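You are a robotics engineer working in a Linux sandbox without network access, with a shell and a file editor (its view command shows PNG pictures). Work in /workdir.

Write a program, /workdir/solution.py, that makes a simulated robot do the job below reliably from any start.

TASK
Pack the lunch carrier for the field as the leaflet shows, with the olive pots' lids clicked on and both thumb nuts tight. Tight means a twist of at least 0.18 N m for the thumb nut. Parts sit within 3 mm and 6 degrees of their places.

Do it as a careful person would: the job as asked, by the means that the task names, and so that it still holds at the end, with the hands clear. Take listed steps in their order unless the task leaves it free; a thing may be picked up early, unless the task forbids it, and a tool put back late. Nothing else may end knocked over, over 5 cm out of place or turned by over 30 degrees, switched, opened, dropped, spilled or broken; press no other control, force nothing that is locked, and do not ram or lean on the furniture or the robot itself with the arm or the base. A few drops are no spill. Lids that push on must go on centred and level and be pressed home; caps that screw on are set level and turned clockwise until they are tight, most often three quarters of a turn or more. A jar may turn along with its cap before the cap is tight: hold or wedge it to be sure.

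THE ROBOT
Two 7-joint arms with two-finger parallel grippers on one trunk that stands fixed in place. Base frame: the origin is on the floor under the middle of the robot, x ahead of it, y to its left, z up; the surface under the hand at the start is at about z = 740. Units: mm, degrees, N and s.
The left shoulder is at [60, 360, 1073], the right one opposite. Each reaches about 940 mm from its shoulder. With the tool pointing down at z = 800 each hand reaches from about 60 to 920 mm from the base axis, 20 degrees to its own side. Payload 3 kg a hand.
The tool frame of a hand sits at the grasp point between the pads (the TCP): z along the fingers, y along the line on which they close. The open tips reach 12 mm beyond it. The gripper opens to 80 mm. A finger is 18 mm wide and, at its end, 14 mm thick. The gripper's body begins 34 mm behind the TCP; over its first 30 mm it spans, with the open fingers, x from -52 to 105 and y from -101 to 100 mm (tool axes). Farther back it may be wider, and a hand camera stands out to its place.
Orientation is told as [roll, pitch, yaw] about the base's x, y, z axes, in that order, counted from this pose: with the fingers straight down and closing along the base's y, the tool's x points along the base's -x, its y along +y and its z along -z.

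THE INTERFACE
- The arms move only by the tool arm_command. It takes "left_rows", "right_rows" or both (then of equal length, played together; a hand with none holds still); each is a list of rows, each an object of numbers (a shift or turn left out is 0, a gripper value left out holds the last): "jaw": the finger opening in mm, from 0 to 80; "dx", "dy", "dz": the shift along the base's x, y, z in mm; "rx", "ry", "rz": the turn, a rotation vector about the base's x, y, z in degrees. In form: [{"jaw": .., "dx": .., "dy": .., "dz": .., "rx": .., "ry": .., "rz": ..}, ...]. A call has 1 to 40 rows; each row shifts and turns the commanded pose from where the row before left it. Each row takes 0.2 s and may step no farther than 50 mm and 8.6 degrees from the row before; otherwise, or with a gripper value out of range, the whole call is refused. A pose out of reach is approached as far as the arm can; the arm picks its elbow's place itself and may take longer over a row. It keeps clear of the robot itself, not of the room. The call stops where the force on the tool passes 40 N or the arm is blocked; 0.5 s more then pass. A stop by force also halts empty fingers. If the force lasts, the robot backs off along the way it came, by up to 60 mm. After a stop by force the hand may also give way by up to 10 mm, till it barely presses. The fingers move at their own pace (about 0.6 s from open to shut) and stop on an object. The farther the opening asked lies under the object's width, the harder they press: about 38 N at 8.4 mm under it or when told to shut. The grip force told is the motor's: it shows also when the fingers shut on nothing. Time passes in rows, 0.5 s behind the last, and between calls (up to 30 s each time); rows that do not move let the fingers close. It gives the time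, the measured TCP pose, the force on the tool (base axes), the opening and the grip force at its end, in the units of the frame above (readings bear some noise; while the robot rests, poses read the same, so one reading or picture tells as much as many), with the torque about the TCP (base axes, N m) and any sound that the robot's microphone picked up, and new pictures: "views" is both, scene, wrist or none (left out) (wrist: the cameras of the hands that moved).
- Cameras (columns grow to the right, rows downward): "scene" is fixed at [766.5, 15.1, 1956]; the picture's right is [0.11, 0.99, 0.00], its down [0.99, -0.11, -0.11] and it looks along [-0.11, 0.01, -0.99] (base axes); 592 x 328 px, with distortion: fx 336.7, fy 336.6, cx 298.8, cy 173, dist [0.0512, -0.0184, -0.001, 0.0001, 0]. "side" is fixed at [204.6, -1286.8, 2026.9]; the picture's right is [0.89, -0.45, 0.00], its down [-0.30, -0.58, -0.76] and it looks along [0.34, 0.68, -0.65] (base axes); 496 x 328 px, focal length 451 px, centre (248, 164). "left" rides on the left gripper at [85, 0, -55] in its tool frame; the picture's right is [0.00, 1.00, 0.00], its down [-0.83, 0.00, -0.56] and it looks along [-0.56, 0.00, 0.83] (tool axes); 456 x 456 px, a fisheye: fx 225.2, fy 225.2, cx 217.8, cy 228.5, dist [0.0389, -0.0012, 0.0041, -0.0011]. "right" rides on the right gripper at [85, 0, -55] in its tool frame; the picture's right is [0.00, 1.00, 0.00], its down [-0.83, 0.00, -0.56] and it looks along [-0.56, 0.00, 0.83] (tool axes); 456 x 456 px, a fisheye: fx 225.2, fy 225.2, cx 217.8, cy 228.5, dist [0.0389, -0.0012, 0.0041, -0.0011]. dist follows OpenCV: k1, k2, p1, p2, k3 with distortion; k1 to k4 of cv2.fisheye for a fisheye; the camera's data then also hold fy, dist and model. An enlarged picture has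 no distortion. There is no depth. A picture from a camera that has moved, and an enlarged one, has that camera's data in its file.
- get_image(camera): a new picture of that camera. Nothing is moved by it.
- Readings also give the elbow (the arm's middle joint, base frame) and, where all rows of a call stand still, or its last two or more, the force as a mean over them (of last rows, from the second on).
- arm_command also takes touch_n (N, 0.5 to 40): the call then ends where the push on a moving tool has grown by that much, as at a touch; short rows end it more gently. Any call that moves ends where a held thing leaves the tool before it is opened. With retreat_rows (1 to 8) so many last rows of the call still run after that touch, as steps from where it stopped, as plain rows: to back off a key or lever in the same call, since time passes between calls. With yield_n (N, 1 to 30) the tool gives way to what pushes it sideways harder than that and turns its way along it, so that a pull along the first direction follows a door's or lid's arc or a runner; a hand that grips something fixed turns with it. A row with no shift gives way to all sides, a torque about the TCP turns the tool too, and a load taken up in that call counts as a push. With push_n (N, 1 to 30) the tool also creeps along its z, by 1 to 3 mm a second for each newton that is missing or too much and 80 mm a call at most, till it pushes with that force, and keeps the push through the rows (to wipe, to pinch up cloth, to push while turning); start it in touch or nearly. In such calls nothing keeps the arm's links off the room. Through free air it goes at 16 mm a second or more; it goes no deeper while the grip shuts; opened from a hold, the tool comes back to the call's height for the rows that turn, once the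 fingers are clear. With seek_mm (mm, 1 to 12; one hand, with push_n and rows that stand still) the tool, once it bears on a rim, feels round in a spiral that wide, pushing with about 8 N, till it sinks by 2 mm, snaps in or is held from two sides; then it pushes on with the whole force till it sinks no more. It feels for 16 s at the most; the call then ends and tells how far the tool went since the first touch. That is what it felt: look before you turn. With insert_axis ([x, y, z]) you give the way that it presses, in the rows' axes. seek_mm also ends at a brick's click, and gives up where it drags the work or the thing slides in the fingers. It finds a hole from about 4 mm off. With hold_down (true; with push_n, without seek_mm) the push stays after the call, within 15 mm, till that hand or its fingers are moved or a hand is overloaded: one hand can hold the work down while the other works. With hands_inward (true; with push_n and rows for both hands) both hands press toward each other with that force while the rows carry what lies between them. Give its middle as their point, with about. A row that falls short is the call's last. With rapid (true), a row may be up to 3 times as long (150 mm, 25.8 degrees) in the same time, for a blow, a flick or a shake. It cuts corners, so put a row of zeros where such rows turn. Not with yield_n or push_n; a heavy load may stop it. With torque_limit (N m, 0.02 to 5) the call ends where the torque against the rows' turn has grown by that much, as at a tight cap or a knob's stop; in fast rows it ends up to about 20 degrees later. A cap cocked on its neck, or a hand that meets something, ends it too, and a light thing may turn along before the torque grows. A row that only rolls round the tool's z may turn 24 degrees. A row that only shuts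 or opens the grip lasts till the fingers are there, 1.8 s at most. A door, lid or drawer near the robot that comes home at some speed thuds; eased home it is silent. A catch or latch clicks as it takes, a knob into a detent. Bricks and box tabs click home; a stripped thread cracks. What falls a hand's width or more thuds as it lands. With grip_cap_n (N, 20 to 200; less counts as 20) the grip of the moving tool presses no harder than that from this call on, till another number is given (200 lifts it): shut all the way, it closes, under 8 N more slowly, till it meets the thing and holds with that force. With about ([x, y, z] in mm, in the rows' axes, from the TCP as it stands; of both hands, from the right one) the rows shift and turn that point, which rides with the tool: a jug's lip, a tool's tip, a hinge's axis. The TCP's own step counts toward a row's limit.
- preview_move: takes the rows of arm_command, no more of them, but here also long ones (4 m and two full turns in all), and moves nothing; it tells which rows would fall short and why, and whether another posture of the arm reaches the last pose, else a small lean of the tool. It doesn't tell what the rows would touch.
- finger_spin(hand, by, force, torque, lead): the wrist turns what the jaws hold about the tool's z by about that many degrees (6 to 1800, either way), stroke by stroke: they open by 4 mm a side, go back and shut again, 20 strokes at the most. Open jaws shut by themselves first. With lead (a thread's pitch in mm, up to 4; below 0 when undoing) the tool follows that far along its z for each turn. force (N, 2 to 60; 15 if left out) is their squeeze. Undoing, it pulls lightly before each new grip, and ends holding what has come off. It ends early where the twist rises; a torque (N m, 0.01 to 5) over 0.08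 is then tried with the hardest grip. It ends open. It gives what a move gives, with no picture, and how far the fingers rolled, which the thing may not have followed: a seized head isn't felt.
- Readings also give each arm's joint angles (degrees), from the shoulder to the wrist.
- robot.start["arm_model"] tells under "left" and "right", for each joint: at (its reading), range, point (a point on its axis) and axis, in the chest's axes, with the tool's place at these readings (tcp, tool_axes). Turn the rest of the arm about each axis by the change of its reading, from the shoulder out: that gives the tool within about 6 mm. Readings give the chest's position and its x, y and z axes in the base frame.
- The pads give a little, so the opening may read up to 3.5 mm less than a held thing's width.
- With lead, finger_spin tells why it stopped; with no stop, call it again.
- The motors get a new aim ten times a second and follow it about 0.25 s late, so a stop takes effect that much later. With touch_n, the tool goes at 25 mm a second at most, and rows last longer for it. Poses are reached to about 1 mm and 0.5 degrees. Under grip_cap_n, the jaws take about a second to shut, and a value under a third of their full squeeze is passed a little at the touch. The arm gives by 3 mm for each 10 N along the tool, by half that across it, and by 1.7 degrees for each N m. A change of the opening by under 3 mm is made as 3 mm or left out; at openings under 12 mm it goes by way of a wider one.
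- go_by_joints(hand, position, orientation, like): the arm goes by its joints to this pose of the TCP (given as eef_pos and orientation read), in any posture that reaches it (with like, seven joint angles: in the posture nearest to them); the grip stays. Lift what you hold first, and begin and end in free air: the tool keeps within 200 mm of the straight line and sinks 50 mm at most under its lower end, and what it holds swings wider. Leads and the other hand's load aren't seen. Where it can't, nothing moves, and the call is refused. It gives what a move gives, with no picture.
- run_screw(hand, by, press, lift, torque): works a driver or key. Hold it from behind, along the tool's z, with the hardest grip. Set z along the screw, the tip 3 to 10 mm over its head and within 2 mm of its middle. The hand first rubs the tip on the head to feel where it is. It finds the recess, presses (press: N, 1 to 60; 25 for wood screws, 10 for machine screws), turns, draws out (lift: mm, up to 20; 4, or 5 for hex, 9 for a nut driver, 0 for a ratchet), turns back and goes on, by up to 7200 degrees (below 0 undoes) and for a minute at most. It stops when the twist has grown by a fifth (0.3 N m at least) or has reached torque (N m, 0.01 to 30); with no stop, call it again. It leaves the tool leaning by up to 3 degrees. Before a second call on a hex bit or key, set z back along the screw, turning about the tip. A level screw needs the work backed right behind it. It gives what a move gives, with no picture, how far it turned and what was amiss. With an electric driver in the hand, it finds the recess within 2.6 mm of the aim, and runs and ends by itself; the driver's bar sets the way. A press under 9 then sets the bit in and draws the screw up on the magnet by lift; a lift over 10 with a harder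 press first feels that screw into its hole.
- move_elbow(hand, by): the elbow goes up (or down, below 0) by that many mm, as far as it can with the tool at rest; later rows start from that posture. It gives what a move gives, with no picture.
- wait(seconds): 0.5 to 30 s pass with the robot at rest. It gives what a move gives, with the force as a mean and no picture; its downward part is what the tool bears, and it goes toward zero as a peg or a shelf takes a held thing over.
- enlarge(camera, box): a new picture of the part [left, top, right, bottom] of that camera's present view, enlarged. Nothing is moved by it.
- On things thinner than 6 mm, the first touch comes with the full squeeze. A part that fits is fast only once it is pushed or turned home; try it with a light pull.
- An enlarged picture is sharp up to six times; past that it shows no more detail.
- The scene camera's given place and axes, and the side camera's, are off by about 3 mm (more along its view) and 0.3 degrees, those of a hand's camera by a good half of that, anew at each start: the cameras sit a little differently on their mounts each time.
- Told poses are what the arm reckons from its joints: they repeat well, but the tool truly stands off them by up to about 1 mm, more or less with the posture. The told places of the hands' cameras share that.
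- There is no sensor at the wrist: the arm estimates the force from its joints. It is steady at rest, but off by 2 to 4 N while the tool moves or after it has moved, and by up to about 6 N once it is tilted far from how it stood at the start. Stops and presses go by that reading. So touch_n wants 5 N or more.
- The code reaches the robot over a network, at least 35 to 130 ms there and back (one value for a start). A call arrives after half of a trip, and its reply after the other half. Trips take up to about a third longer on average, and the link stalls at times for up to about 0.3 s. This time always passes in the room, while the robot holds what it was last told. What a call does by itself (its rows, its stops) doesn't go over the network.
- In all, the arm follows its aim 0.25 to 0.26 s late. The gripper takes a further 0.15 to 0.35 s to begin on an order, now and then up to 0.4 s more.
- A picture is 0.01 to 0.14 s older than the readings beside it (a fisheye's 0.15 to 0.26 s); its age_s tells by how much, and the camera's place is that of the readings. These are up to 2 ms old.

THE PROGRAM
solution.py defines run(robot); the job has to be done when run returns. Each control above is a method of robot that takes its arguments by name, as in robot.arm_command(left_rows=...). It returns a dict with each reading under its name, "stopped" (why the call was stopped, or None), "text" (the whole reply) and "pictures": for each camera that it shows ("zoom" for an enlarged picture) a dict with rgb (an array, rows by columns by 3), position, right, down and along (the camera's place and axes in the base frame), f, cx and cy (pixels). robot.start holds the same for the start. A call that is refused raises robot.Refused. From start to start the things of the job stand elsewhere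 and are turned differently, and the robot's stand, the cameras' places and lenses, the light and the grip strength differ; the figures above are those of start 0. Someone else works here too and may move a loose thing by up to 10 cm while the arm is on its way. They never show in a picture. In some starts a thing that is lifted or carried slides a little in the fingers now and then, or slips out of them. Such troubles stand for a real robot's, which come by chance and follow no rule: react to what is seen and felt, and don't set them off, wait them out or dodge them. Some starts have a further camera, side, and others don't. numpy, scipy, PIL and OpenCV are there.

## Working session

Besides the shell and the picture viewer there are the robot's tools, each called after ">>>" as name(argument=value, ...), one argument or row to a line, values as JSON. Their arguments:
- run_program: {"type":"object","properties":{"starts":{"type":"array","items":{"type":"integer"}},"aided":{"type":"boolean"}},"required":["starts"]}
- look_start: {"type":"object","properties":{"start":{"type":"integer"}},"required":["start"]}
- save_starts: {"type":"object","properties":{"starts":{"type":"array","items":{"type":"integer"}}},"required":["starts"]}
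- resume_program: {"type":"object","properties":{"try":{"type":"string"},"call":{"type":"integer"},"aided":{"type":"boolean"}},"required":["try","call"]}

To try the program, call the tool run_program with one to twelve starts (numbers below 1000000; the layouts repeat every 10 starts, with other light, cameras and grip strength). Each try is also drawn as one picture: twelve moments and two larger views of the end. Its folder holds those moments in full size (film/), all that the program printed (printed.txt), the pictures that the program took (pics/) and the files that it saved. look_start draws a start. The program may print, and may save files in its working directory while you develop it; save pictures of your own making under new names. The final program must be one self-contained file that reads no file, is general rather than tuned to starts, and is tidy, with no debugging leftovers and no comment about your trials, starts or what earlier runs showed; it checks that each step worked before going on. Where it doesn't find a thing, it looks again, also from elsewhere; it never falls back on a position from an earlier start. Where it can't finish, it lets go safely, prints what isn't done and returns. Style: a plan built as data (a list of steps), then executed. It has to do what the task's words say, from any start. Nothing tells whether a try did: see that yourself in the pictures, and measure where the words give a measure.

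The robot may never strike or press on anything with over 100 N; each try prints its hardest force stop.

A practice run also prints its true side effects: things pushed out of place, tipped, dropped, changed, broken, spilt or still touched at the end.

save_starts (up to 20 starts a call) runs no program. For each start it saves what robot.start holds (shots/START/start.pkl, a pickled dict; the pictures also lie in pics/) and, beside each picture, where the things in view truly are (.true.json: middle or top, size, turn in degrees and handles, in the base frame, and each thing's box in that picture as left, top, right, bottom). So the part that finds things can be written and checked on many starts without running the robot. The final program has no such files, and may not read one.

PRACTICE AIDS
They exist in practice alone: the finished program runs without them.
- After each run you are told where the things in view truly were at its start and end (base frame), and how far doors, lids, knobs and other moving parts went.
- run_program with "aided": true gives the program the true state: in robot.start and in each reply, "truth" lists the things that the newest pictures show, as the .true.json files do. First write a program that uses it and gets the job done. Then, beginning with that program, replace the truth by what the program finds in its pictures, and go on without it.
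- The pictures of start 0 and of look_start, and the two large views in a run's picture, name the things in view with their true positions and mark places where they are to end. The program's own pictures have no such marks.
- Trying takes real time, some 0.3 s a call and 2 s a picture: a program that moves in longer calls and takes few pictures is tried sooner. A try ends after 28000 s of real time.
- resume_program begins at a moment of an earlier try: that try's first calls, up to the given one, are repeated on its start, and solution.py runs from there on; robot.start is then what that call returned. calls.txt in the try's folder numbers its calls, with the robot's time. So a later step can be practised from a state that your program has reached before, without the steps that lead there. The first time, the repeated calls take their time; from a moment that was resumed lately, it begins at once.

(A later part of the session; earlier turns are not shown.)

```bash
cd /workdir && cat src/e_packer.py
```

```text
# ---------------------------------------------------------------------------------------- the plan

@dataclass(frozen=True)
class Step:
    action: str             # a method of Packer
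    hand: str
    name: str = ""          # of the part that it deals with
    kind: Kind = None
    on: str = "frame"       # the packed part that takes it
    at: tuple = (0, 0, 0)   # its seat on that part (x to the right, y ahead); for a slide, where the carrier goes
    within: float = 2.0     # how closely it has to sit; for a slide, how far from its first place it may end


# The carrier is slid to where both hands reach all of a tin, and back before the last tin is filled.
WORK_PLACE = (760, 0, TABLE)
END_PLACE = (780, 6, TABLE)
PLAN = [
    Step("survey", "left"),
    Step("calibrate", "right", "right stud"),
    Step("calibrate", "left", "left stud"),
    Step("put", "left", "red tin", RED_TIN, at=(0, 0, 5), within=2.8),
    Step("slide", "left", "red tin", at=WORK_PLACE, within=150),
    Step("put", "left", "far right pepper", PEPPER, "red tin", (26, 26, 7)),
    Step("put", "left", "far left pepper", PEPPER, "red tin", (-26, 26, 7)),
    Step("put", "left", "near right pepper", PEPPER, "red tin", (26, -26, 7)),
    Step("put", "left", "near left pepper", PEPPER, "red tin", (-26, -26, 7)),
    Step("put", "right", "blue tin", BLUE_TIN, at=(0, 0, 55), within=2.8),
    Step("put", "right", "left pot", POT, "blue tin", (-31.5, 0, 7)),
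    Step("put", "right", "right pot", POT, "blue tin", (31.5, 0, 7)),
    Step("put", "right", "left pot's lid", POT_LID, "left pot", (0, 0, 22), within=1.5),
    Step("press", "right", "left pot's lid"),
    Step("put", "right", "right pot's lid", POT_LID, "right pot", (0, 0, 22), within=1.5),
    Step("press", "right", "right pot's lid"),
    Step("centre", "right", "left pot's lid", POT_LID, "blue tin", (-31.5, 0, 28)),
    Step("centre", "right", "right pot's lid", POT_LID, "blue tin", (31.5, 0, 28)),
    Step("put", "left", "cream tin", CREAM_TIN, at=(0, 0, 105), within=2.8),
    Step("slide", "left", "cream tin", at=END_PLACE, within=40),
    Step("put", "right", "bread", BREAD, "cream tin", (0, 0, 7)),
    Step("put", "right", "carrier lid", COVER, "cream tin", (0, 0, 50)),
    Step("put", "left", "handle", HANDLE, at=(0, 0, 178), within=2.8),
    Step("put", "right", "right nut", NUT, "right stud", (0, 0, NUT_SEAT)),
    Step("tighten", "right", "right nut"),
    Step("put", "left", "left nut", NUT, "left stud", (0, 0, NUT_SEAT)),
    Step("tighten", "left", "left nut"),
]

TRIES = 8
TIPPED = pose((0, 0, 52), (-55, 0, 0))      # how a fallen handle is held before it is let go
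TORQUE = 0.26       # N m, at which spinning a nut ends
TIGHT = 0.22        # N m that a nut then has to hold: the 0.18 asked for, and a margin for the reading
LOOKOUTS = (740, 640)       # how far ahead the hands go to look over the table
FAR_LOOKOUT = 880           # and their cameras, to look behind the carrier
SEARCH = [0 * UP] * 2 + [radius * unit(137.5 * i) for i, radius in enumerate(np.linspace(0.9, 2.2, 9))]
FINGERTIP_GRIPS = [(lean_cost(pitch), hand_pose(POT_LID.height * UP, 0, pitch) @ pose((9 * np.sign(pitch), 0, -FINGERTIP)))
                   for pitch in LEANS]


# ---------------------------------------------------------------------------------------- the work

class Packer:
    """Keeps track of where things are and carries out the steps."""

    def __init__(self, robot):
        self.robot = robot
        self.arms = {side: Arm(robot, side) for side in ("left", "right")}
        self.loose = []         # things seen on the table
        self.first_seen = []    # the same, before anything was moved
        self.packed = {}        # the carrier's parts by name
        self.home = None        # where the carrier stood at first

    def do(self, step):
        for _ in range(TRIES):
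            try:
                return getattr(self, step.action)(self.use(self.arms[step.hand]), step)
            except (Trouble, self.robot.Refused) as trouble:
                print(f"{step.action} {step.name}: {trouble}")
                self.let_go()
        raise Trouble(f"gave up on: {step.action} {step.name}")

    def use(self, arm):
        self.other(arm).park()
        return arm

    def other(self, arm):
        return self.arms["right" if arm.side == "left" else "left"]

    def let_go(self):
        """Puts whatever is held down on the table and takes the hands up."""
        for arm, _ in itertools.product(self.arms.values(), range(3)):
            try:
                if arm.grip is not None:
                    self.set_down(arm, arm.place)
                if arm.held:
                    self.release(arm)
                arm.rise()
            except (Trouble, self.robot.Refused) as trouble:
                print(f"letting go: {trouble}")

    # Finding things

    def wanted(self, kind):
        """How many parts of a kind are still to be packed."""
        return len({step.name for step in PLAN if step.kind is kind} - set(self.packed))

    def known(self, kind):
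        return [t for t in self.loose if t.kind in (kind, kind.fallen)]

    def missing(self, kind):
        return len(self.known(kind)) < self.wanted(kind)

    @staticmethod
    def scan(arm, kinds):
        """The things of these kinds that the hand's camera shows on the table, and the picture."""
        picture = arm.photo()
        middle = np.r_[picture.eye[:2] + 70 * unit(bearing(arm.place - picture.eye))[:2], TABLE]
        wood = wood_tone(picture, middle)
        found = [f for kind in kinds for f in spot(picture, wood, kind, middle, 0.7 * (picture.eye[2] - TABLE))]
        things = []
        for _, thing in sorted(found, key=lambda f: -f[0]):
            if thing.kind is FALLEN_HANDLE and fit([picture], thing.kind.outline, thing.pose, 12, (0, 1, 5))[1] < thing.kind.least_fit:
                continue
            if picture.shows(thing.body()).mean() > 0.9 and all(t.room(thing.place) > 0.5 * thing.kind.radius for t in things):
                things.append(thing)
        return things, picture

    def behind_carrier(self, eye, thing):
        if not self.packed:
            return False
        top = max(t.place[2] + t.kind.height for t in self.packed.values() if t.kind is not STUD)
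        sight = np.linspace(thing.place, thing.place + (eye - thing.place) * (top - TABLE) / (eye[2] - TABLE), 12)
        return self.packed["frame"].room(sight).min() < 5

    def refresh(self, arm):
        """Brings the list of loose things up to date with what the hand's camera shows."""
        kinds = [kind for kind in KINDS if self.wanted(kind) or not self.packed]
        if self.packed and HANDLE in kinds and not any(t.kind is HANDLE for t in self.loose):
            kinds.append(FALLEN_HANDLE)
        things, picture = self.scan(arm, kinds)
        things = [t for t in things if not self.behind_carrier(picture.eye, t)]
        self.loose = things + [old for old in self.loose
                               if (apart(old.place, picture.eye) > 90 or self.behind_carrier(picture.eye, old))
                               and all(t.room(old.place) > 0.5 * old.kind.radius for t in things)]

    def look_round(self, arm, x):
        for hand in (self.other(arm), arm):
            self.use(hand)
            for y in (370, 120):
                hand.rise()
                hand.go(hand_pose((x, y * hand.sign, 1080), 0), rest=3)
                self.refresh(hand)

    def search(self, arm, kind):
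        """Looks over the table from more and more places, as long as a part of this kind is missing."""
        for x in LOOKOUTS:
            if self.missing(kind):
                self.look_round(arm, x)
        for hand, y in itertools.product((self.other(arm), arm), (70, 330)):
            if self.missing(kind):
                self.use(hand).view(np.array([FAR_LOOKOUT, y * hand.sign, TABLE]), 320)
                self.refresh(hand)
        self.use(arm)

    def find(self, arm, kind):
        """Measures the loose thing of a kind that is handiest; gives the arm that is to take it and the thing."""
        for _ in range(5):
            if not self.known(kind):
                self.search(arm, kind)
            if not self.known(kind):
                break
            thing = min(self.known(kind), key=lambda t: apart(t.place, self.packed["frame"].place))
            reach = [apart(thing.place, a.shoulder) - kind.radius for a in (arm, self.other(arm))]
            taker = self.use(arm if reach[0] < max(770, reach[1]) else self.other(arm))
            thing = self.find_again(taker, thing)
            if thing:
                return taker, thing
        raise Trouble(f"no {kind.name} is to be found")

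    def find_again(self, arm, thing):
        """A loose thing as measured from straight above; None if it is no longer there."""
        arm.view(thing.place, 290)
        self.refresh(arm)
        for seen in [t for t in self.loose if t.kind is thing.kind and apart(t.place, thing.place) < 25]:
            found = arm.measure(seen.kind, seen.pose, 12)
            if found is not None:
                seen.pose = found
                return seen
            self.loose.remove(seen)
        return None

    def seek_on_carrier(self, arm, step):
        """A part that has fallen into the carrier, on top of it or on to its rods; None if there is none."""
        kind = step.kind
        middle = at_height(self.packed["frame"].pose, origin(self.seat(step))[2])
        if kind.eared:
            hanging = lattice(np.arange(10, self.entry_height(kind, middle), 12), (-8, 0, 8))
            guesses = [*upright(0 * UP, np.arange(-80, 81, 10)), *(pose(z * UP, (0, tilt, 0)) for z, tilt in hanging)]
        else:
            span = 80 if kind is NUT else 20 if kind.radius > 50 else 40
            guesses = pose(lattice(np.arange(-span, span + 1, 20), np.arange(-40, 41, 20), (0, -22)))
        pictures = arm.photo_pair(origin(middle) + kind.height * UP, 105, max(200, 1130 - origin(middle)[2] - kind.height))
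        others = [t for t in self.packed.values() if t.kind is kind]
        fits = [fit(pictures, kind.outline, middle @ guess, 14, (0, 1, 5 if kind.eared else 2)) for guess in guesses]
        found, score = max((f for f in fits if all(apart(t.place, origin(f[0])) > 12 for t in others)), key=lambda f: f[1])
        if kind.radius < 40 and not kind.eared:
            pictures = arm.photo_pair(origin(found) + kind.height * UP, kind.radius + 15, 130)
        for reach in (10, 5, 2):
            axes = found @ pose(0.8 * kind.height * UP)
            found, score = fit(pictures, kind.outline, found, reach, range(6 if kind.eared else 5), axes)
        return Thing(kind, found) if score > kind.least_fit else None

    def move_carrier(self, motion):
        for thing in self.packed.values():
            thing.pose = motion @ thing.pose

    def measure_packed(self, arm, thing, reach=10):
        """Where a part of the carrier stands now, from straight above; None if it isn't about where it was."""
        kind = thing.kind
        arm.view(thing.place + kind.height * UP, 90 + 2 * kind.radius)
        found = arm.measure(kind, thing.pose, reach, (0, 1), edges=1 if kind.eared else None)
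        if found is None and kind is STUD:
            nut = arm.measure(NUT, raised(thing.pose, NUT_SEAT), reach)
            return None if nut is None else raised(nut, -NUT_SEAT)
        return found

    def locate(self, arm, name):
        """Measures a packed part where it stands now; if it has moved, the carrier as well."""
        thing = self.packed[name]
        found = None if thing.kind is FRAME else self.measure_packed(arm, thing)
        if found is None or apart(origin(found), thing.place) > 1.5:
            self.locate_carrier(arm)
            if thing.kind in (FRAME, STUD):
                return
            found = self.measure_packed(arm, thing) if found is None else upright(origin(found), bearing(thing.pose[:3, 0]))
        if found is None:
            raise Trouble(f"the {name} isn't where it should be")
        thing.pose = found

    def locate_carrier(self, arm):
        """Measures the carrier by its two studs."""
        studs = [self.packed["left stud"], self.packed["right stud"]]
        for _ in range(3):
            left, right = (self.measure_packed(arm, stud) for stud in studs)
            if left is not None and right is not None and abs(apart(origin(left), origin(right)) - 2 * STUD_OFFSET) < 2:
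                carrier = upright(origin(left + right) / 2, bearing(origin(right - left)))
                return self.move_carrier(carrier @ inv(self.packed["frame"].pose))
            self.look_for_carrier(arm)
        raise Trouble("the carrier is not to be found")

    def look_for_carrier(self, arm):
        """Seeks the carrier far and wide by its uppermost rim, and its yaw by the metal that stands out from it."""
        top = [t for t in self.packed.values() if t.kind.radius > 60 and t.kind.eared][-1]
        for reach in (110, 20):
            arm.view(top.place, 330)
            picture = arm.photo()
            found, _ = fit([picture], top.kind.outline[:1], top.pose, reach)
            self.move_carrier(found @ inv(top.pose))
        yaw = ear_yaw(picture, wood_tone(picture, top.place), top.place + top.kind.height * UP)
        self.move_carrier(top.pose @ upright(0 * UP, wrap(yaw - bearing(top.pose[:3, 0]), 180)) @ inv(top.pose))

    # Choosing how to hold things

    def obstacles(self, skip):
        """Points of all other things, and of a fence behind the farthest parts, where the leaflet stands."""
        fence = lattice([0], np.arange(-600, 601, 8), TABLE + np.array([20, 60, 100]))
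        fence[:, 0] = np.max([np.where(abs(fence[:, 1] - t.place[1]) < 200, t.place[0] + t.kind.radius + 15, 880)
                              for t in self.first_seen + self.loose], axis=0)
        return np.concatenate([fence] + [t.body() for t in [*self.loose, *self.packed.values()] if t is not skip])

    def choose_grip(self, arm, kind, grips, stations, skip=None):
        """The grip with the most room at all stations (pose, jaw opening), and the part's pose to go with it at each."""
        points = self.obstacles(skip)
        turns = upright((0, 0, 0), np.arange(0, 360, 360 / kind.fold))
        best, choice = -2.0, None
        for cost, grip in sorted(grips, key=lambda g: g[0]):
            merit, poses, twist = 6 - cost, [], 0
            for station, gap in stations:
                if merit <= best:
                    break
                tools = station @ turns @ grip
                near = points[(apart(points, origin(station)) < 130 + kind.radius) & (points[:, 2] > origin(tools)[0, 2] - 20)]
                possible = arm.reaches(tools) & arm.reaches(arm.overhead(tools, grip), 3 if origin(station)[2] > TABLE + 2 else -15)
                room = np.array([min(arm.clearance(t, gap, near), 9) if ok else -99 for t, ok in zip(tools, possible)])
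                i = np.argmax(room - 0.002 * abs(arm.twist(tools) - twist))
< truncated lines 285-294 >
...rame at places along the way that it is slid."""
        frame = self.packed["frame"]
        return [Thing(FRAME, pose(way) @ frame.pose) for way in np.linspace(0 * UP, WORK_PLACE - frame.place, 5)]

    def free_poses(self, kind, near, arms):
        """Poses on the table for a part, clear of the others and in reach of these arms; the best first."""
        seen = np.concatenate([t.footprint() for t in self.first_seen])
        low, high = seen.min(0), seen.max(0)
        places = lattice(np.arange(low[0], high[0], 12), np.arange(low[1], high[1], 12), [TABLE])
        places = places[np.all([apart(places, arm.shoulder) < 780 for arm in arms], axis=0)]
        costs = 0.1 * apart(places, near) - 0.3 * np.min([t.room(places) for t in self.carrier_track()], axis=0).clip(max=100)
        rated = []
        for yaw in (0, 45, 90, 135) if kind.eared else (0,):
            points = places[:, None] + Thing(kind, upright((0, 0, 0), yaw)).footprint()
            room = np.min([t.room(points) for t in self.loose] + [t.room(points) - 10 for t in self.carrier_track()], axis=(0, 2))
            fine = (room > 6) & ((points[..., :2] >= low[:2]) & (points[..., :2] <= high[:2])).all((1, 2))
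            rated += [(cost, upright(place, yaw)) for place, cost in zip(places[fine], (costs - room.clip(max=35))[fine])]
        return [place for _, place in sorted(rated, key=lambda r: r[0])]

    def free_place(self, arm, near, arms, attitude=pose()):
        """A free pose on the table at which the hand has room to let go of the held part."""
        kind = arm.held
        for place in self.free_poses(kind, near, arms)[:240:4]:
            with suppress(Trouble):
                _, turned = self.choose_grip(arm, kind, [(0, arm.grip)], [(place @ attitude, max(kind.jaws[2:]))])
                return turned @ inv(attitude)
        raise Trouble(f"there is no free place for the {kind.name}")

    # Handling things

    def take(self, arm, thing, grip):
        """Grips a thing where it stands, after a last look that it is still there."""
        kind, tool = thing.kind, thing.pose @ grip
        arm.travel(tool)
        arm.sounds = ""
        arm.jaw(thing.opening)
        arm.descend(raised(tool, 30))
        if thing in self.loose:
            seen = arm.measure(kind, thing.pose, 8)
            if seen is None or apart(origin(seen), thing.place) > 4:
                raise Trouble(f"the {kind.name} has been moved")
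        arm.descend(tool)
        arm.settle(tool)
        arm.jaw(kind.jaws[1], grip_cap_n=kind.squeeze)
        if not arm.holds(kind):
            arm.jaw(thing.opening)
            raise Trouble(f"the fingers haven't got the {kind.name}")
        arm.held = kind

    def lift(self, arm, thing, grip):
        """Takes a thing up; one that hangs crooked on the rods is set level first."""
        self.take(arm, thing, grip)
        self.loose = [t for t in self.loose if t is not thing]
        arm.grip = grip
        if thing.kind.eared and thing.pose[2, 2] < 0.9999:
            top = thing.kind.height * UP
            arm.settle(upright(carried(thing.pose, top) - top, bearing(thing.pose[:3, 0])) @ grip)
        arm.rise()

    @staticmethod
    def allow_for_sliding(arm):
        """Corrects the grip by how far the held part is seen to have slid along the fingers or tipped between them."""
        seen = arm.measure(arm.held, arm.pose @ inv(arm.grip), 9, (0, 2, 4), arm.pose)
        if seen is None:
            return
        slid, sight = inv(arm.pose) @ seen @ arm.grip, origin(arm.lens_on_tool)
        slid = pose(-sight * origin(slid)[0] / sight[0]) @ slid     # one picture tells depth poorly
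        if abs(origin(slid)[2]) > 1.3 or norm(rotation_vector(slid)) > 3:
            arm.grip = arm.grip @ inv(slid)

    @staticmethod
    def entry_height(kind, seat):
        """How far over its seat a part is still clear of what guides it there."""
        if not kind.eared:
            return 25
        return TABLE + STUD_HEIGHT + 8 - (0 if kind is HANDLE else 43) - origin(seat)[2]

    def insert(self, arm, seat):
        """Lowers the held part into its seat, feeling round where it catches on the way."""
        kind = arm.held
        arm.travel(seat @ arm.grip)
        arm.descend(raised(seat @ arm.grip, self.entry_height(kind, seat)))
        for shift in SEARCH:
            goal = pose(shift) @ seat @ arm.grip
            height = arm.place[2] - origin(goal)[2]
            arm.settle(raised(goal, height))
            arm.lower(height, 4)
            height = arm.place[2] - origin(goal)[2]
            if height < -2.8:
                raise Trouble(f"the {kind.name} meets nothing in its seat")
            if height < 1.8:
                return
            arm.shift(8 * UP)
            self.allow_for_sliding(arm)
        raise Trouble(f"the {kind.name} doesn't go into its seat")

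    def release(self, arm):
        """Eases off and lets go. A nut stays pressed down, as it is only just on its stud."""
        kind, carried_here = arm.held, arm.grip is not None
        arm.held = arm.grip = None
        if carried_here and kind is not NUT:
            arm.shift(2 * UP)
        arm.jaw(kind.jaws[3])
        arm.rise()

    def set_down(self, arm, near, arms=None):
        """Sets the held part down on a free place of the table."""
        kind, place = arm.held, self.free_place(arm, near, arms or [arm])
        arm.travel(place @ arm.grip)
        arm.descend(raised(place @ arm.grip, 20))
        arm.lower(20, 12)
        self.release(arm)
        self.loose.append(Thing(kind, place))

    def stand_up(self, arm, near, arms):
        """Tips the held, fallen handle well past its balance, just over the table, and lets it settle on its bar."""
        grip, place = arm.grip, self.free_place(arm, near, arms, TIPPED)
        arm.travel(place @ grip)
        arm.go(raised(place @ TIPPED @ grip, 60), step=20)
        arm.go(place @ TIPPED @ grip, step=10)
        self.release(arm)
        arm.go(arm.overhead(place @ grip))
        self.loose.append(Thing(HANDLE, place @ pose((0, 25, 0))))

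    def move_aside(self, arm, thing, near, arms):
        grip, thing.pose = self.choose_grip(arm, thing.kind, thing.kind.grips, [(thing.pose, thing.opening)], thing)
        self.lift(arm, thing, grip)
        (self.stand_up if thing.kind is FALLEN_HANDLE else self.set_down)(arm, near, arms)

    def drag(self, arm, thing, way):
        """Slides a thing over what it stands on."""
        grip, facing = self.choose_grip(arm, thing.kind, thing.kind.grips, [(thing.pose, thing.opening)], thing)
        self.take(arm, Thing(thing.kind, facing), grip)
        arm.shift(way, step=4)
        self.release(arm)

    # The steps

    def survey(self, arm, step):
        """Finds the parts on the table, and the frame among them."""
        for x in LOOKOUTS:
            self.look_round(arm, x)
            frames = [t for t in self.loose if t.kind is FRAME]
            if frames:
                break
        else:
            raise Trouble("the frame is not to be found")
        frame = self.find_again(self.use(self.arms["right"]), frames[0])
        if frame is None:
            raise Trouble("the frame has been moved")
        self.first_seen = [Thing(t.kind, t.pose) for t in self.loose]
        self.loose.remove(frame)
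        self.home = frame.place.copy()
        carrier = upright(frame.place, wrap(bearing(frame.pose[:3, 0]) + 90, 180) - 90)
        self.packed = {"frame": Thing(FRAME, carrier),
                       "left stud": Thing(STUD, carrier @ pose((-STUD_OFFSET, 0, 0))),
                       "right stud": Thing(STUD, carrier @ pose((STUD_OFFSET, 0, 0)))}

    def calibrate(self, arm, step):
        """Finds how the hand's camera sits on its mount, by looking at a stud from several sides."""
        stud = self.measure_packed(arm, self.packed[step.name])
        if stud is None:
            self.look_for_carrier(arm)
            raise Trouble("the stud isn't where it should be")
        tip = carried(stud, STUD_HEIGHT * UP)
        sightings = []
        for side, distance, pitch in ((95, 90, 0), (95, 130, 30), (95, 200, 0), (180, 230, 0), (180, 90, 0),
                                      (180, 130, 30), (265, 130, 30), (265, 200, 0), (265, 90, 0)):
            arm.view(tip, distance, bearing(tip - arm.shoulder) + side * arm.sign, (pitch, 15, 30))
            picture = arm.photo(tip, 15)
            seen, score = fit([picture], STUD.outline, stud, 10)
            if score > STUD.least_fit:
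                sightings.append((picture, carried(seen, STUD_HEIGHT * UP)))
        if len(sightings) < 6:
            raise Trouble("the stud is not to be made out")
        mount, miss = solve_mount(sightings, tip)
        if miss > 1.2:
            raise Trouble("the views of the stud don't agree")
        arm.mount = mount

    def put(self, arm, step):
        """Brings a part to its seat, and sets it right until a look shows that it sits there."""
        kind, handy, thing = step.kind, arm.shoulder + [600, 0, 0], None
        self.search(arm, kind)
        stray = self.missing(kind) and self.seek_on_carrier(arm, step)
        if stray:
            self.move_aside(arm, stray, handy, [arm])
        self.locate(arm, step.on)
        for _ in range(6):
            taker, thing = (arm, thing) if thing else self.find(arm, kind)
            grip = None
            if taker is arm and thing.kind is kind:
                with suppress(Trouble):
                    stations = [(self.seat(step), max(kind.jaws[2:]) - 2), (thing.pose, thing.opening)]
                    grip, seat, thing.pose = self.choose_grip(arm, kind, kind.grips, stations, thing)
            if grip is None:
                self.move_aside(taker, thing, handy, [arm, taker])
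                thing = None
                continue
            self.lift(arm, thing, grip)
            self.insert(arm, seat)
            self.release(arm)
            thing = self.look_at_seat(arm, step)
            if apart(thing.place, origin(self.seat(step))) < step.within or "snap" in arm.sounds:
                self.packed[step.name] = thing
                for hand in self.arms.values():
                    hand.floor = max(hand.floor, thing.place[2] + kind.height + 16)
                return
            if not self.stands_inside(step):
                break
        raise Trouble(f"the {kind.name} doesn't stay in its place")

    def seat(self, step):
        return self.packed[step.on].pose @ pose(step.at)

    def stands_inside(self, step):
        """Whether the step's part goes into a tin, and so leaves what it stands on in view."""
        return step.at[2] + step.kind.height < self.packed[step.on].kind.height

    def look_at_seat(self, arm, step):
        """The step's part as it stands in or beside its seat."""
        if self.stands_inside(step):
            self.locate(arm, step.on)
        found = self.measure_packed(arm, Thing(step.kind, self.seat(step)))
        if found is None or apart(origin(found), origin(self.seat(step))) > step.within:
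            self.locate_carrier(arm)
            found = self.measure_packed(arm, Thing(step.kind, self.seat(step)))
        if found is None:
            raise Trouble(f"the {step.kind.name} isn't in its seat")
        return Thing(step.kind, found)

    def slide(self, arm, step):
        """Slides the carrier over the table by the wall of its top tin."""
        self.locate(arm, step.name)
        goal = step.at - self.home
        way = self.home + goal * min(1, step.within / norm(goal)) - self.packed["frame"].place
        if norm(way) < 4:
            return
        for thing in list(self.loose):
            path = np.concatenate([thing.footprint() - share * way for share in (0.5, 0.75, 1)])
            if self.packed["frame"].room(path).min() < 4:
                taker = self.use(min(self.arms.values(), key=lambda a: apart(a.shoulder, thing.place)))
                thing = self.find_again(taker, thing)
                if thing:
                    self.move_aside(taker, thing, thing.place, [taker])
        self.drag(self.use(arm), self.packed[step.name], way)
        self.move_carrier(pose(way))
        self.locate_carrier(arm)

    def press(self, arm, step):
        """Presses a pot's lid with the shut fingertips, harder and harder, until it snaps on."""
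        lid = self.packed[step.name]
        if "snap" not in arm.sounds:
            grip, turned = self.choose_grip(arm, POT_LID, FINGERTIP_GRIPS, [(lid.pose, 0)], lid)
            arm.travel(turned @ grip)
            arm.jaw(0, grip_cap_n=20)
            arm.descend(raised(turned @ grip, 8))
            free = arm.force[2]
            arm.lower(8, 4)
            for _ in range(12):
                if "snap" in arm.sounds or arm.force[2] - free > 30:
                    break
                arm.shift(-2.5 * UP, step=1)
            arm.shift(35 * UP)
            arm.rise()
        if "snap" not in arm.sounds:
            raise Trouble("the lid hasn't snapped on")

    def centre(self, arm, step):
        """Looks whether a closed pot still stands in its seat, and nudges it back if not."""
        lid = self.packed[step.name] = self.look_at_seat(arm, step)
        way = origin(self.seat(step)) - lid.place
        if norm(way) > step.within:
            self.drag(arm, lid, way)
            raise Trouble("the pot had been pushed off its seat")

    def tighten(self, arm, step):
        """Spins a nut down its stud until it is tight, in strokes that keep the fingers off the handle's bow."""
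        nut = self.packed[step.name]
        self.locate(arm, step.name)
        bar = bearing(self.packed["frame"].pose[:3, 0])
        across = min((bar, bar + 180), key=lambda yaw: abs(arm.twist(hand_pose(nut.place, yaw))))

        def hand(turn):
            return hand_pose(nut.place + 16.5 * UP, across + turn)

        def look():
            arm.go(hand(0), rest=3)
            found = arm.measure(NUT, nut.pose, 6, (0, 1, 2))
            if found is None:
                raise Trouble("the nut isn't between the fingers")
            nut.pose = found

        arm.travel(hand(0))
        arm.jaw(NUT.jaws[0], grip_cap_n=200)
        arm.descend(hand(0))
        for _ in range(14):
            look()
            if nut.place[2] < TABLE + NUT_SEAT - 3.5 and arm.try_torque() > TIGHT:
                return arm.rise()
            for _ in range(3):
                arm.go(hand(48))
                if arm.spin(96, TORQUE):
                    break
        raise Trouble("the nut doesn't get tight")


def run(robot):
    packer = Packer(robot)
    left = list(PLAN)
    try:
        while left:
            packer.do(left[0])
            left.pop(0)
    except Trouble as trouble:
        print(trouble)
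        print("Not done:", "; ".join(f"{step.action} {step.name}" for step in left))
    for arm in packer.arms.values():
        arm.park()
```

```bash
cd /workdir && sed -n 283,296p src/e_packer.py; cat src/d_arm.py
```

```text
                room = np.array([min(arm.clearance(t, gap, near), 9) if ok else -99 for t, ok in zip(tools, possible)])
                i = np.argmax(room - 0.002 * abs(arm.twist(tools) - twist))
                merit, twist = min(merit, room[i] - cost), arm.twist(tools[i])
                poses.append(station @ turns[i])
            if merit > best:
                best, choice = merit, (grip, *poses)
        if choice is None:
            raise Trouble(f"there is no room to handle the {kind.name}")
        return choice

    def carrier_track(self):
        """The frame at places along the way that it is slid."""
        frame = self.packed["frame"]
        return [Thing(FRAME, pose(way) @ frame.pose) for way in np.linspace(0 * UP, WORK_PLACE - frame.place, 5)]

# -------------------------------------------------------------------------------------------- arms

FINGERTIP = 12.0    # beyond the TCP


def box_distance(*excess):
    excess = np.stack(np.broadcast_arrays(*excess))
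    return norm(np.maximum(excess, 0), axis=0) + np.minimum(excess.max(0), 0)


class Arm:
    """One arm with its gripper and camera."""

    def __init__(self, robot, side):
        self.robot, self.side, self.sign = robot, side, 1 if side == "left" else -1
        self.shoulder = np.array([60, 360 * self.sign, 1073.0])
        self.held = None            # the kind of part in the fingers
        self.grip = None            # the tool's pose in that part's frame, while it is carried
        self.mount = pose()         # how the camera sits off its told pose
        self.sounds = ""
        self.floor = TABLE + STUD_HEIGHT + 16   # fingertips and whatever they hold travel above this
        self.read(robot.start)
        self.lens = robot.start["pictures"][side]
        self.lens_on_tool = inv(self.pose) @ camera_pose(self.lens)

    def read(self, reply):
        self.pose = hand_pose(reply[f"{self.side}_eef_pos"], *reply[f"{self.side}_orientation"][::-1])
        self.gap = reply[f"{self.side}_finger_gap"]
        self.force = np.array(reply[f"{self.side}_wrist_force"])
        self.torque = reply[f"{self.side}_ft_torque"][2]
        self.sounds += " ".join(line for line in reply["text"].splitlines() if line.startswith("heard"))
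        return reply

    @property
    def place(self):
        return origin(self.pose)

    def twist(self, tool):
        """How far the wrist's last joint is from the middle of its range."""
        return wrap(bearing(tool[..., :3, 1]) - 90 - bearing(origin(tool) - self.shoulder) + 45 * self.sign)

    def slack(self, tool):
        """How much reach the arm has to spare."""
        axis = tool[..., :3, 2]
        to_wrist = origin(tool) - 207 * axis - self.shoulder
        along = (to_wrist * axis).sum(-1)
        return 719.4 - np.hypot(along, np.sqrt((to_wrist ** 2).sum(-1) - along ** 2) - 88)

    def reaches(self, tool, spare=6):
        return (self.slack(tool) > spare) & (abs(self.twist(tool)) < 150)

    def clearance(self, tool, gap, points):
        """The least distance of these points from fingers, gripper body, camera and wrist."""
        x, y, z = carried(inv(tool), points).T
        flare = ramp(-z, 5, 22)
        return np.min([
            box_distance(abs(x) - 9 - 1.5 * flare, np.maximum(gap / 2 - abs(y), abs(y) - gap / 2 - 14 - 11.5 * flare), z - FINGERTIP),
            box_distance(abs(x) - 20 - 12 * ramp(-z, 34, 74), abs(y) - 101, z + 34),
            box_distance(abs(x + 40) - 12, abs(y) - 18, z + 43),
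            box_distance(abs(x - 60) - 45, abs(y) - 13, z + 48),
            box_distance(np.hypot(x, y) - 46, z + 106),
            box_distance(abs(x) - 35, abs(y - 45 * self.sign) - 47, z + 108)], initial=99)

    def command(self, rows, **options):
        """Plays rows, as many as there are; tells whether a touch ended them."""
        for first in range(0, len(rows), 40):
            reply = self.read(self.robot.arm_command(**{f"{self.side}_rows": rows[first:first + 40]}, **options))
            if self.held and (not self.holds(self.held) or "left the tool" in (reply["stopped"] or "")):
                lost, self.held, self.grip = self.held, None, None
                raise Trouble(f"the {lost.name} has left the fingers")
            if reply["stopped"] and "touch_n" not in options:
                raise Trouble(reply["stopped"])
            if reply["stopped"]:
                return True
        return False

    def holds(self, kind):
        return abs(self.gap - kind.jaws[2]) < 3.2

    def jaw(self, opening, **options):
        self.command([{"jaw": float(opening)}], **options)

    def shift(self, by, step=10.0, **options):
        count = int(np.ceil(norm(by) / step))
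        return self.command([dict(zip(("dx", "dy", "dz"), map(float, np.divide(by, count))))] * count, **options)

    def spin(self, by, torque):
        """Grips, turns clockwise in one stroke and opens; tells whether the twist rose to this torque."""
        stopped = self.read(self.robot.finger_spin(hand=self.side, by=by, force=15, torque=torque, lead=THREAD))["stopped"]
        if stopped and "twist" not in stopped:
            raise Trouble(stopped)
        return bool(stopped)

    def try_torque(self):
        """Grips hard and turns a little clockwise; gives the torque held, by which the reading drops as the jaws open."""
        opening = self.gap
        self.jaw(0, grip_cap_n=200)
        self.command([{"rz": -1.0}] * 8)
        loaded = self.torque
        self.jaw(opening)
        return loaded - self.torque

    def angles(self, tool):
        """Yaw, pitch and roll, the yaw taken within the wrist's range."""
        angles = Rotation.from_matrix((tool @ pose(turn=(0, 180, 0)))[:3, :3]).as_euler("ZYX", degrees=True)
        middle = bearing(origin(tool) - self.shoulder) - 45 * self.sign
        return np.r_[wrap(angles[0] - middle) + middle, angles[1:]]

    def go(self, goal, step=40.0, rest=2, **options):
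        """Moves to a pose, as straight as the arm's reach allows, and rests there for some rows."""
        start, end = np.r_[self.place, self.angles(self.pose)], np.r_[origin(goal), self.angles(goal)]
        count = int(norm((end - start) / np.repeat([step, 7.5], 3))) + 1
        path = [self.pose] + [self.drawn_in(hand_pose(p[:3], *p[3:])) for p in np.linspace(start, end, count + 1)[1:]]
        rows = [dict(zip(("dx", "dy", "dz", "rx", "ry", "rz"), map(float, np.r_[origin(b) - origin(a), rotation_vector(b @ inv(a))])))
                for a, b in zip(path, path[1:])]
        touched = self.command(rows + [{"dx": 0.0}] * rest, **options)
        if not touched and max(self.off(path[-1])) > 6:
            raise Trouble(f"the {self.side} arm doesn't reach {origin(goal).round()}")
        return touched

    def off(self, goal):
        """By how many mm and degrees the tool is off a pose."""
        return norm(origin(goal) - self.place), norm(rotation_vector(inv(self.pose) @ goal))

    def settle(self, goal):
        """Takes out what is left of the error after a move."""
        for _ in range(3):
            if max(np.divide(self.off(goal), (0.5, 0.35))) > 1:
                self.go(goal, step=5)

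    def overhead(self, tool, grip=None):
        """The pose (or poses) at travel height over this one."""
        grip = self.grip if grip is None else grip
        top = tool.copy()
        top[..., 2, 3] = np.maximum(top[..., 2, 3], self.floor + (FINGERTIP if grip is None else max(FINGERTIP, grip[2, 3])))
        return top

    def drawn_in(self, tool):
        return pose(unit(bearing(self.shoulder - origin(tool))) * max(0, 3 - self.slack(tool))) @ tool

    def rise(self):
        top = self.overhead(self.pose)
        if origin(top)[2] - self.place[2] > 70:
            self.shift(50 * UP)
        if origin(top)[2] - self.place[2] > 3:
            self.go(top, step=30, rest=1)

    def travel(self, goal):
        """Goes up, and across to above the goal."""
        self.rise()
        self.go(self.overhead(goal))

    def descend(self, goal):
        """Comes down through what should be free air."""
        for _ in range(2):
            if not self.go(goal, step=5, touch_n=7):
                return
            self.shift(4 * UP)
        raise Trouble("something is in the way")

    def lower(self, height, beyond):
        """Feels its way down over this height and a little beyond, slowly at first and at last."""
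        levels = np.minimum.accumulate([height, max(height - 24, 8), 8, -beyond])
        for drop, step in zip(-np.diff(levels), (1.5, 5, 1)):
            if drop > 0.2 and self.shift(-drop * UP, step, touch_n=5):
                return

    def park(self):
        rest = hand_pose((670, 480 * self.sign, 1060), 0)
        if norm(origin(rest) - self.place) > 20:
            self.travel(rest)

    def view(self, point, distance, yaw=None, pitches=(0, 15, 30)):
        """Brings the camera straight over a point, turned as near to the yaw as the arm allows."""
        yaw = self.angles(self.pose)[0] if yaw is None else yaw
        yaws = np.arange(0, 360, 5.0)
        for pitch in pitches:
            tools = hand_pose((0, 0, 0), yaws, pitch)
            tools[:, :3, 3] = point + distance * UP - origin(tools @ self.lens_on_tool)
            tools = self.overhead(tools)
            possible = self.reaches(tools, 10)
            if possible.any():
                self.rise()
                return self.go(tools[possible][abs(wrap(yaws[possible] - yaw)).argmin()], rest=3)
        raise Trouble(f"the {self.side} camera can't get over {np.round(point)}")

    def photo(self, point=None, radius=0.0):
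        """A picture from where the arm rests: the whole view, or enlarged round a point."""
        if point is not None:
            expected = Picture(self.lens, self.pose @ self.lens_on_tool)
            half = max(38, radius * self.lens["f"] / norm(point - expected.eye))
            if half < 130:
                size = np.array(expected.tone.shape[1::-1])
                middle = np.clip(expected.project(point), half, size - half)
                box = [int(edge) for edge in np.r_[middle - half, middle + half]]
                data = self.robot.enlarge(camera=self.side, box=box)["pictures"]["zoom"]
                return Picture(data, camera_pose(data) @ self.mount)
        data = self.robot.get_image(camera=self.side)["pictures"][self.side]
        return Picture(data, camera_pose(data) @ self.mount)

    def photo_pair(self, point, radius, distance):
        """Two pictures of a point from above, one from either side, which together tell heights."""
        pictures = []
        for side in (1, -1):
            self.view(point + [0, 0.25 * distance * side * self.sign, 0], distance)
            pictures.append(self.photo(point, radius))
        return pictures

    def measure(self, kind, guess, reach, free=None, axes=None, edges=None):
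        """A part's pose by its outline (or the first few edges of it) in a close picture; None if it isn't there."""
        outline = kind.outline[:edges]
        points = carried(guess, np.concatenate([points for _, _, points in outline]))
        middle = (points.min(0) + points.max(0)) / 2
        picture = self.photo(middle, norm(points - middle, axis=1).max() + reach + 3)
        found, score = fit([picture], outline, guess, reach, free or ((0, 1, 5) if kind.eared else (0, 1)), axes)
        return found if score > kind.least_fit else None
```

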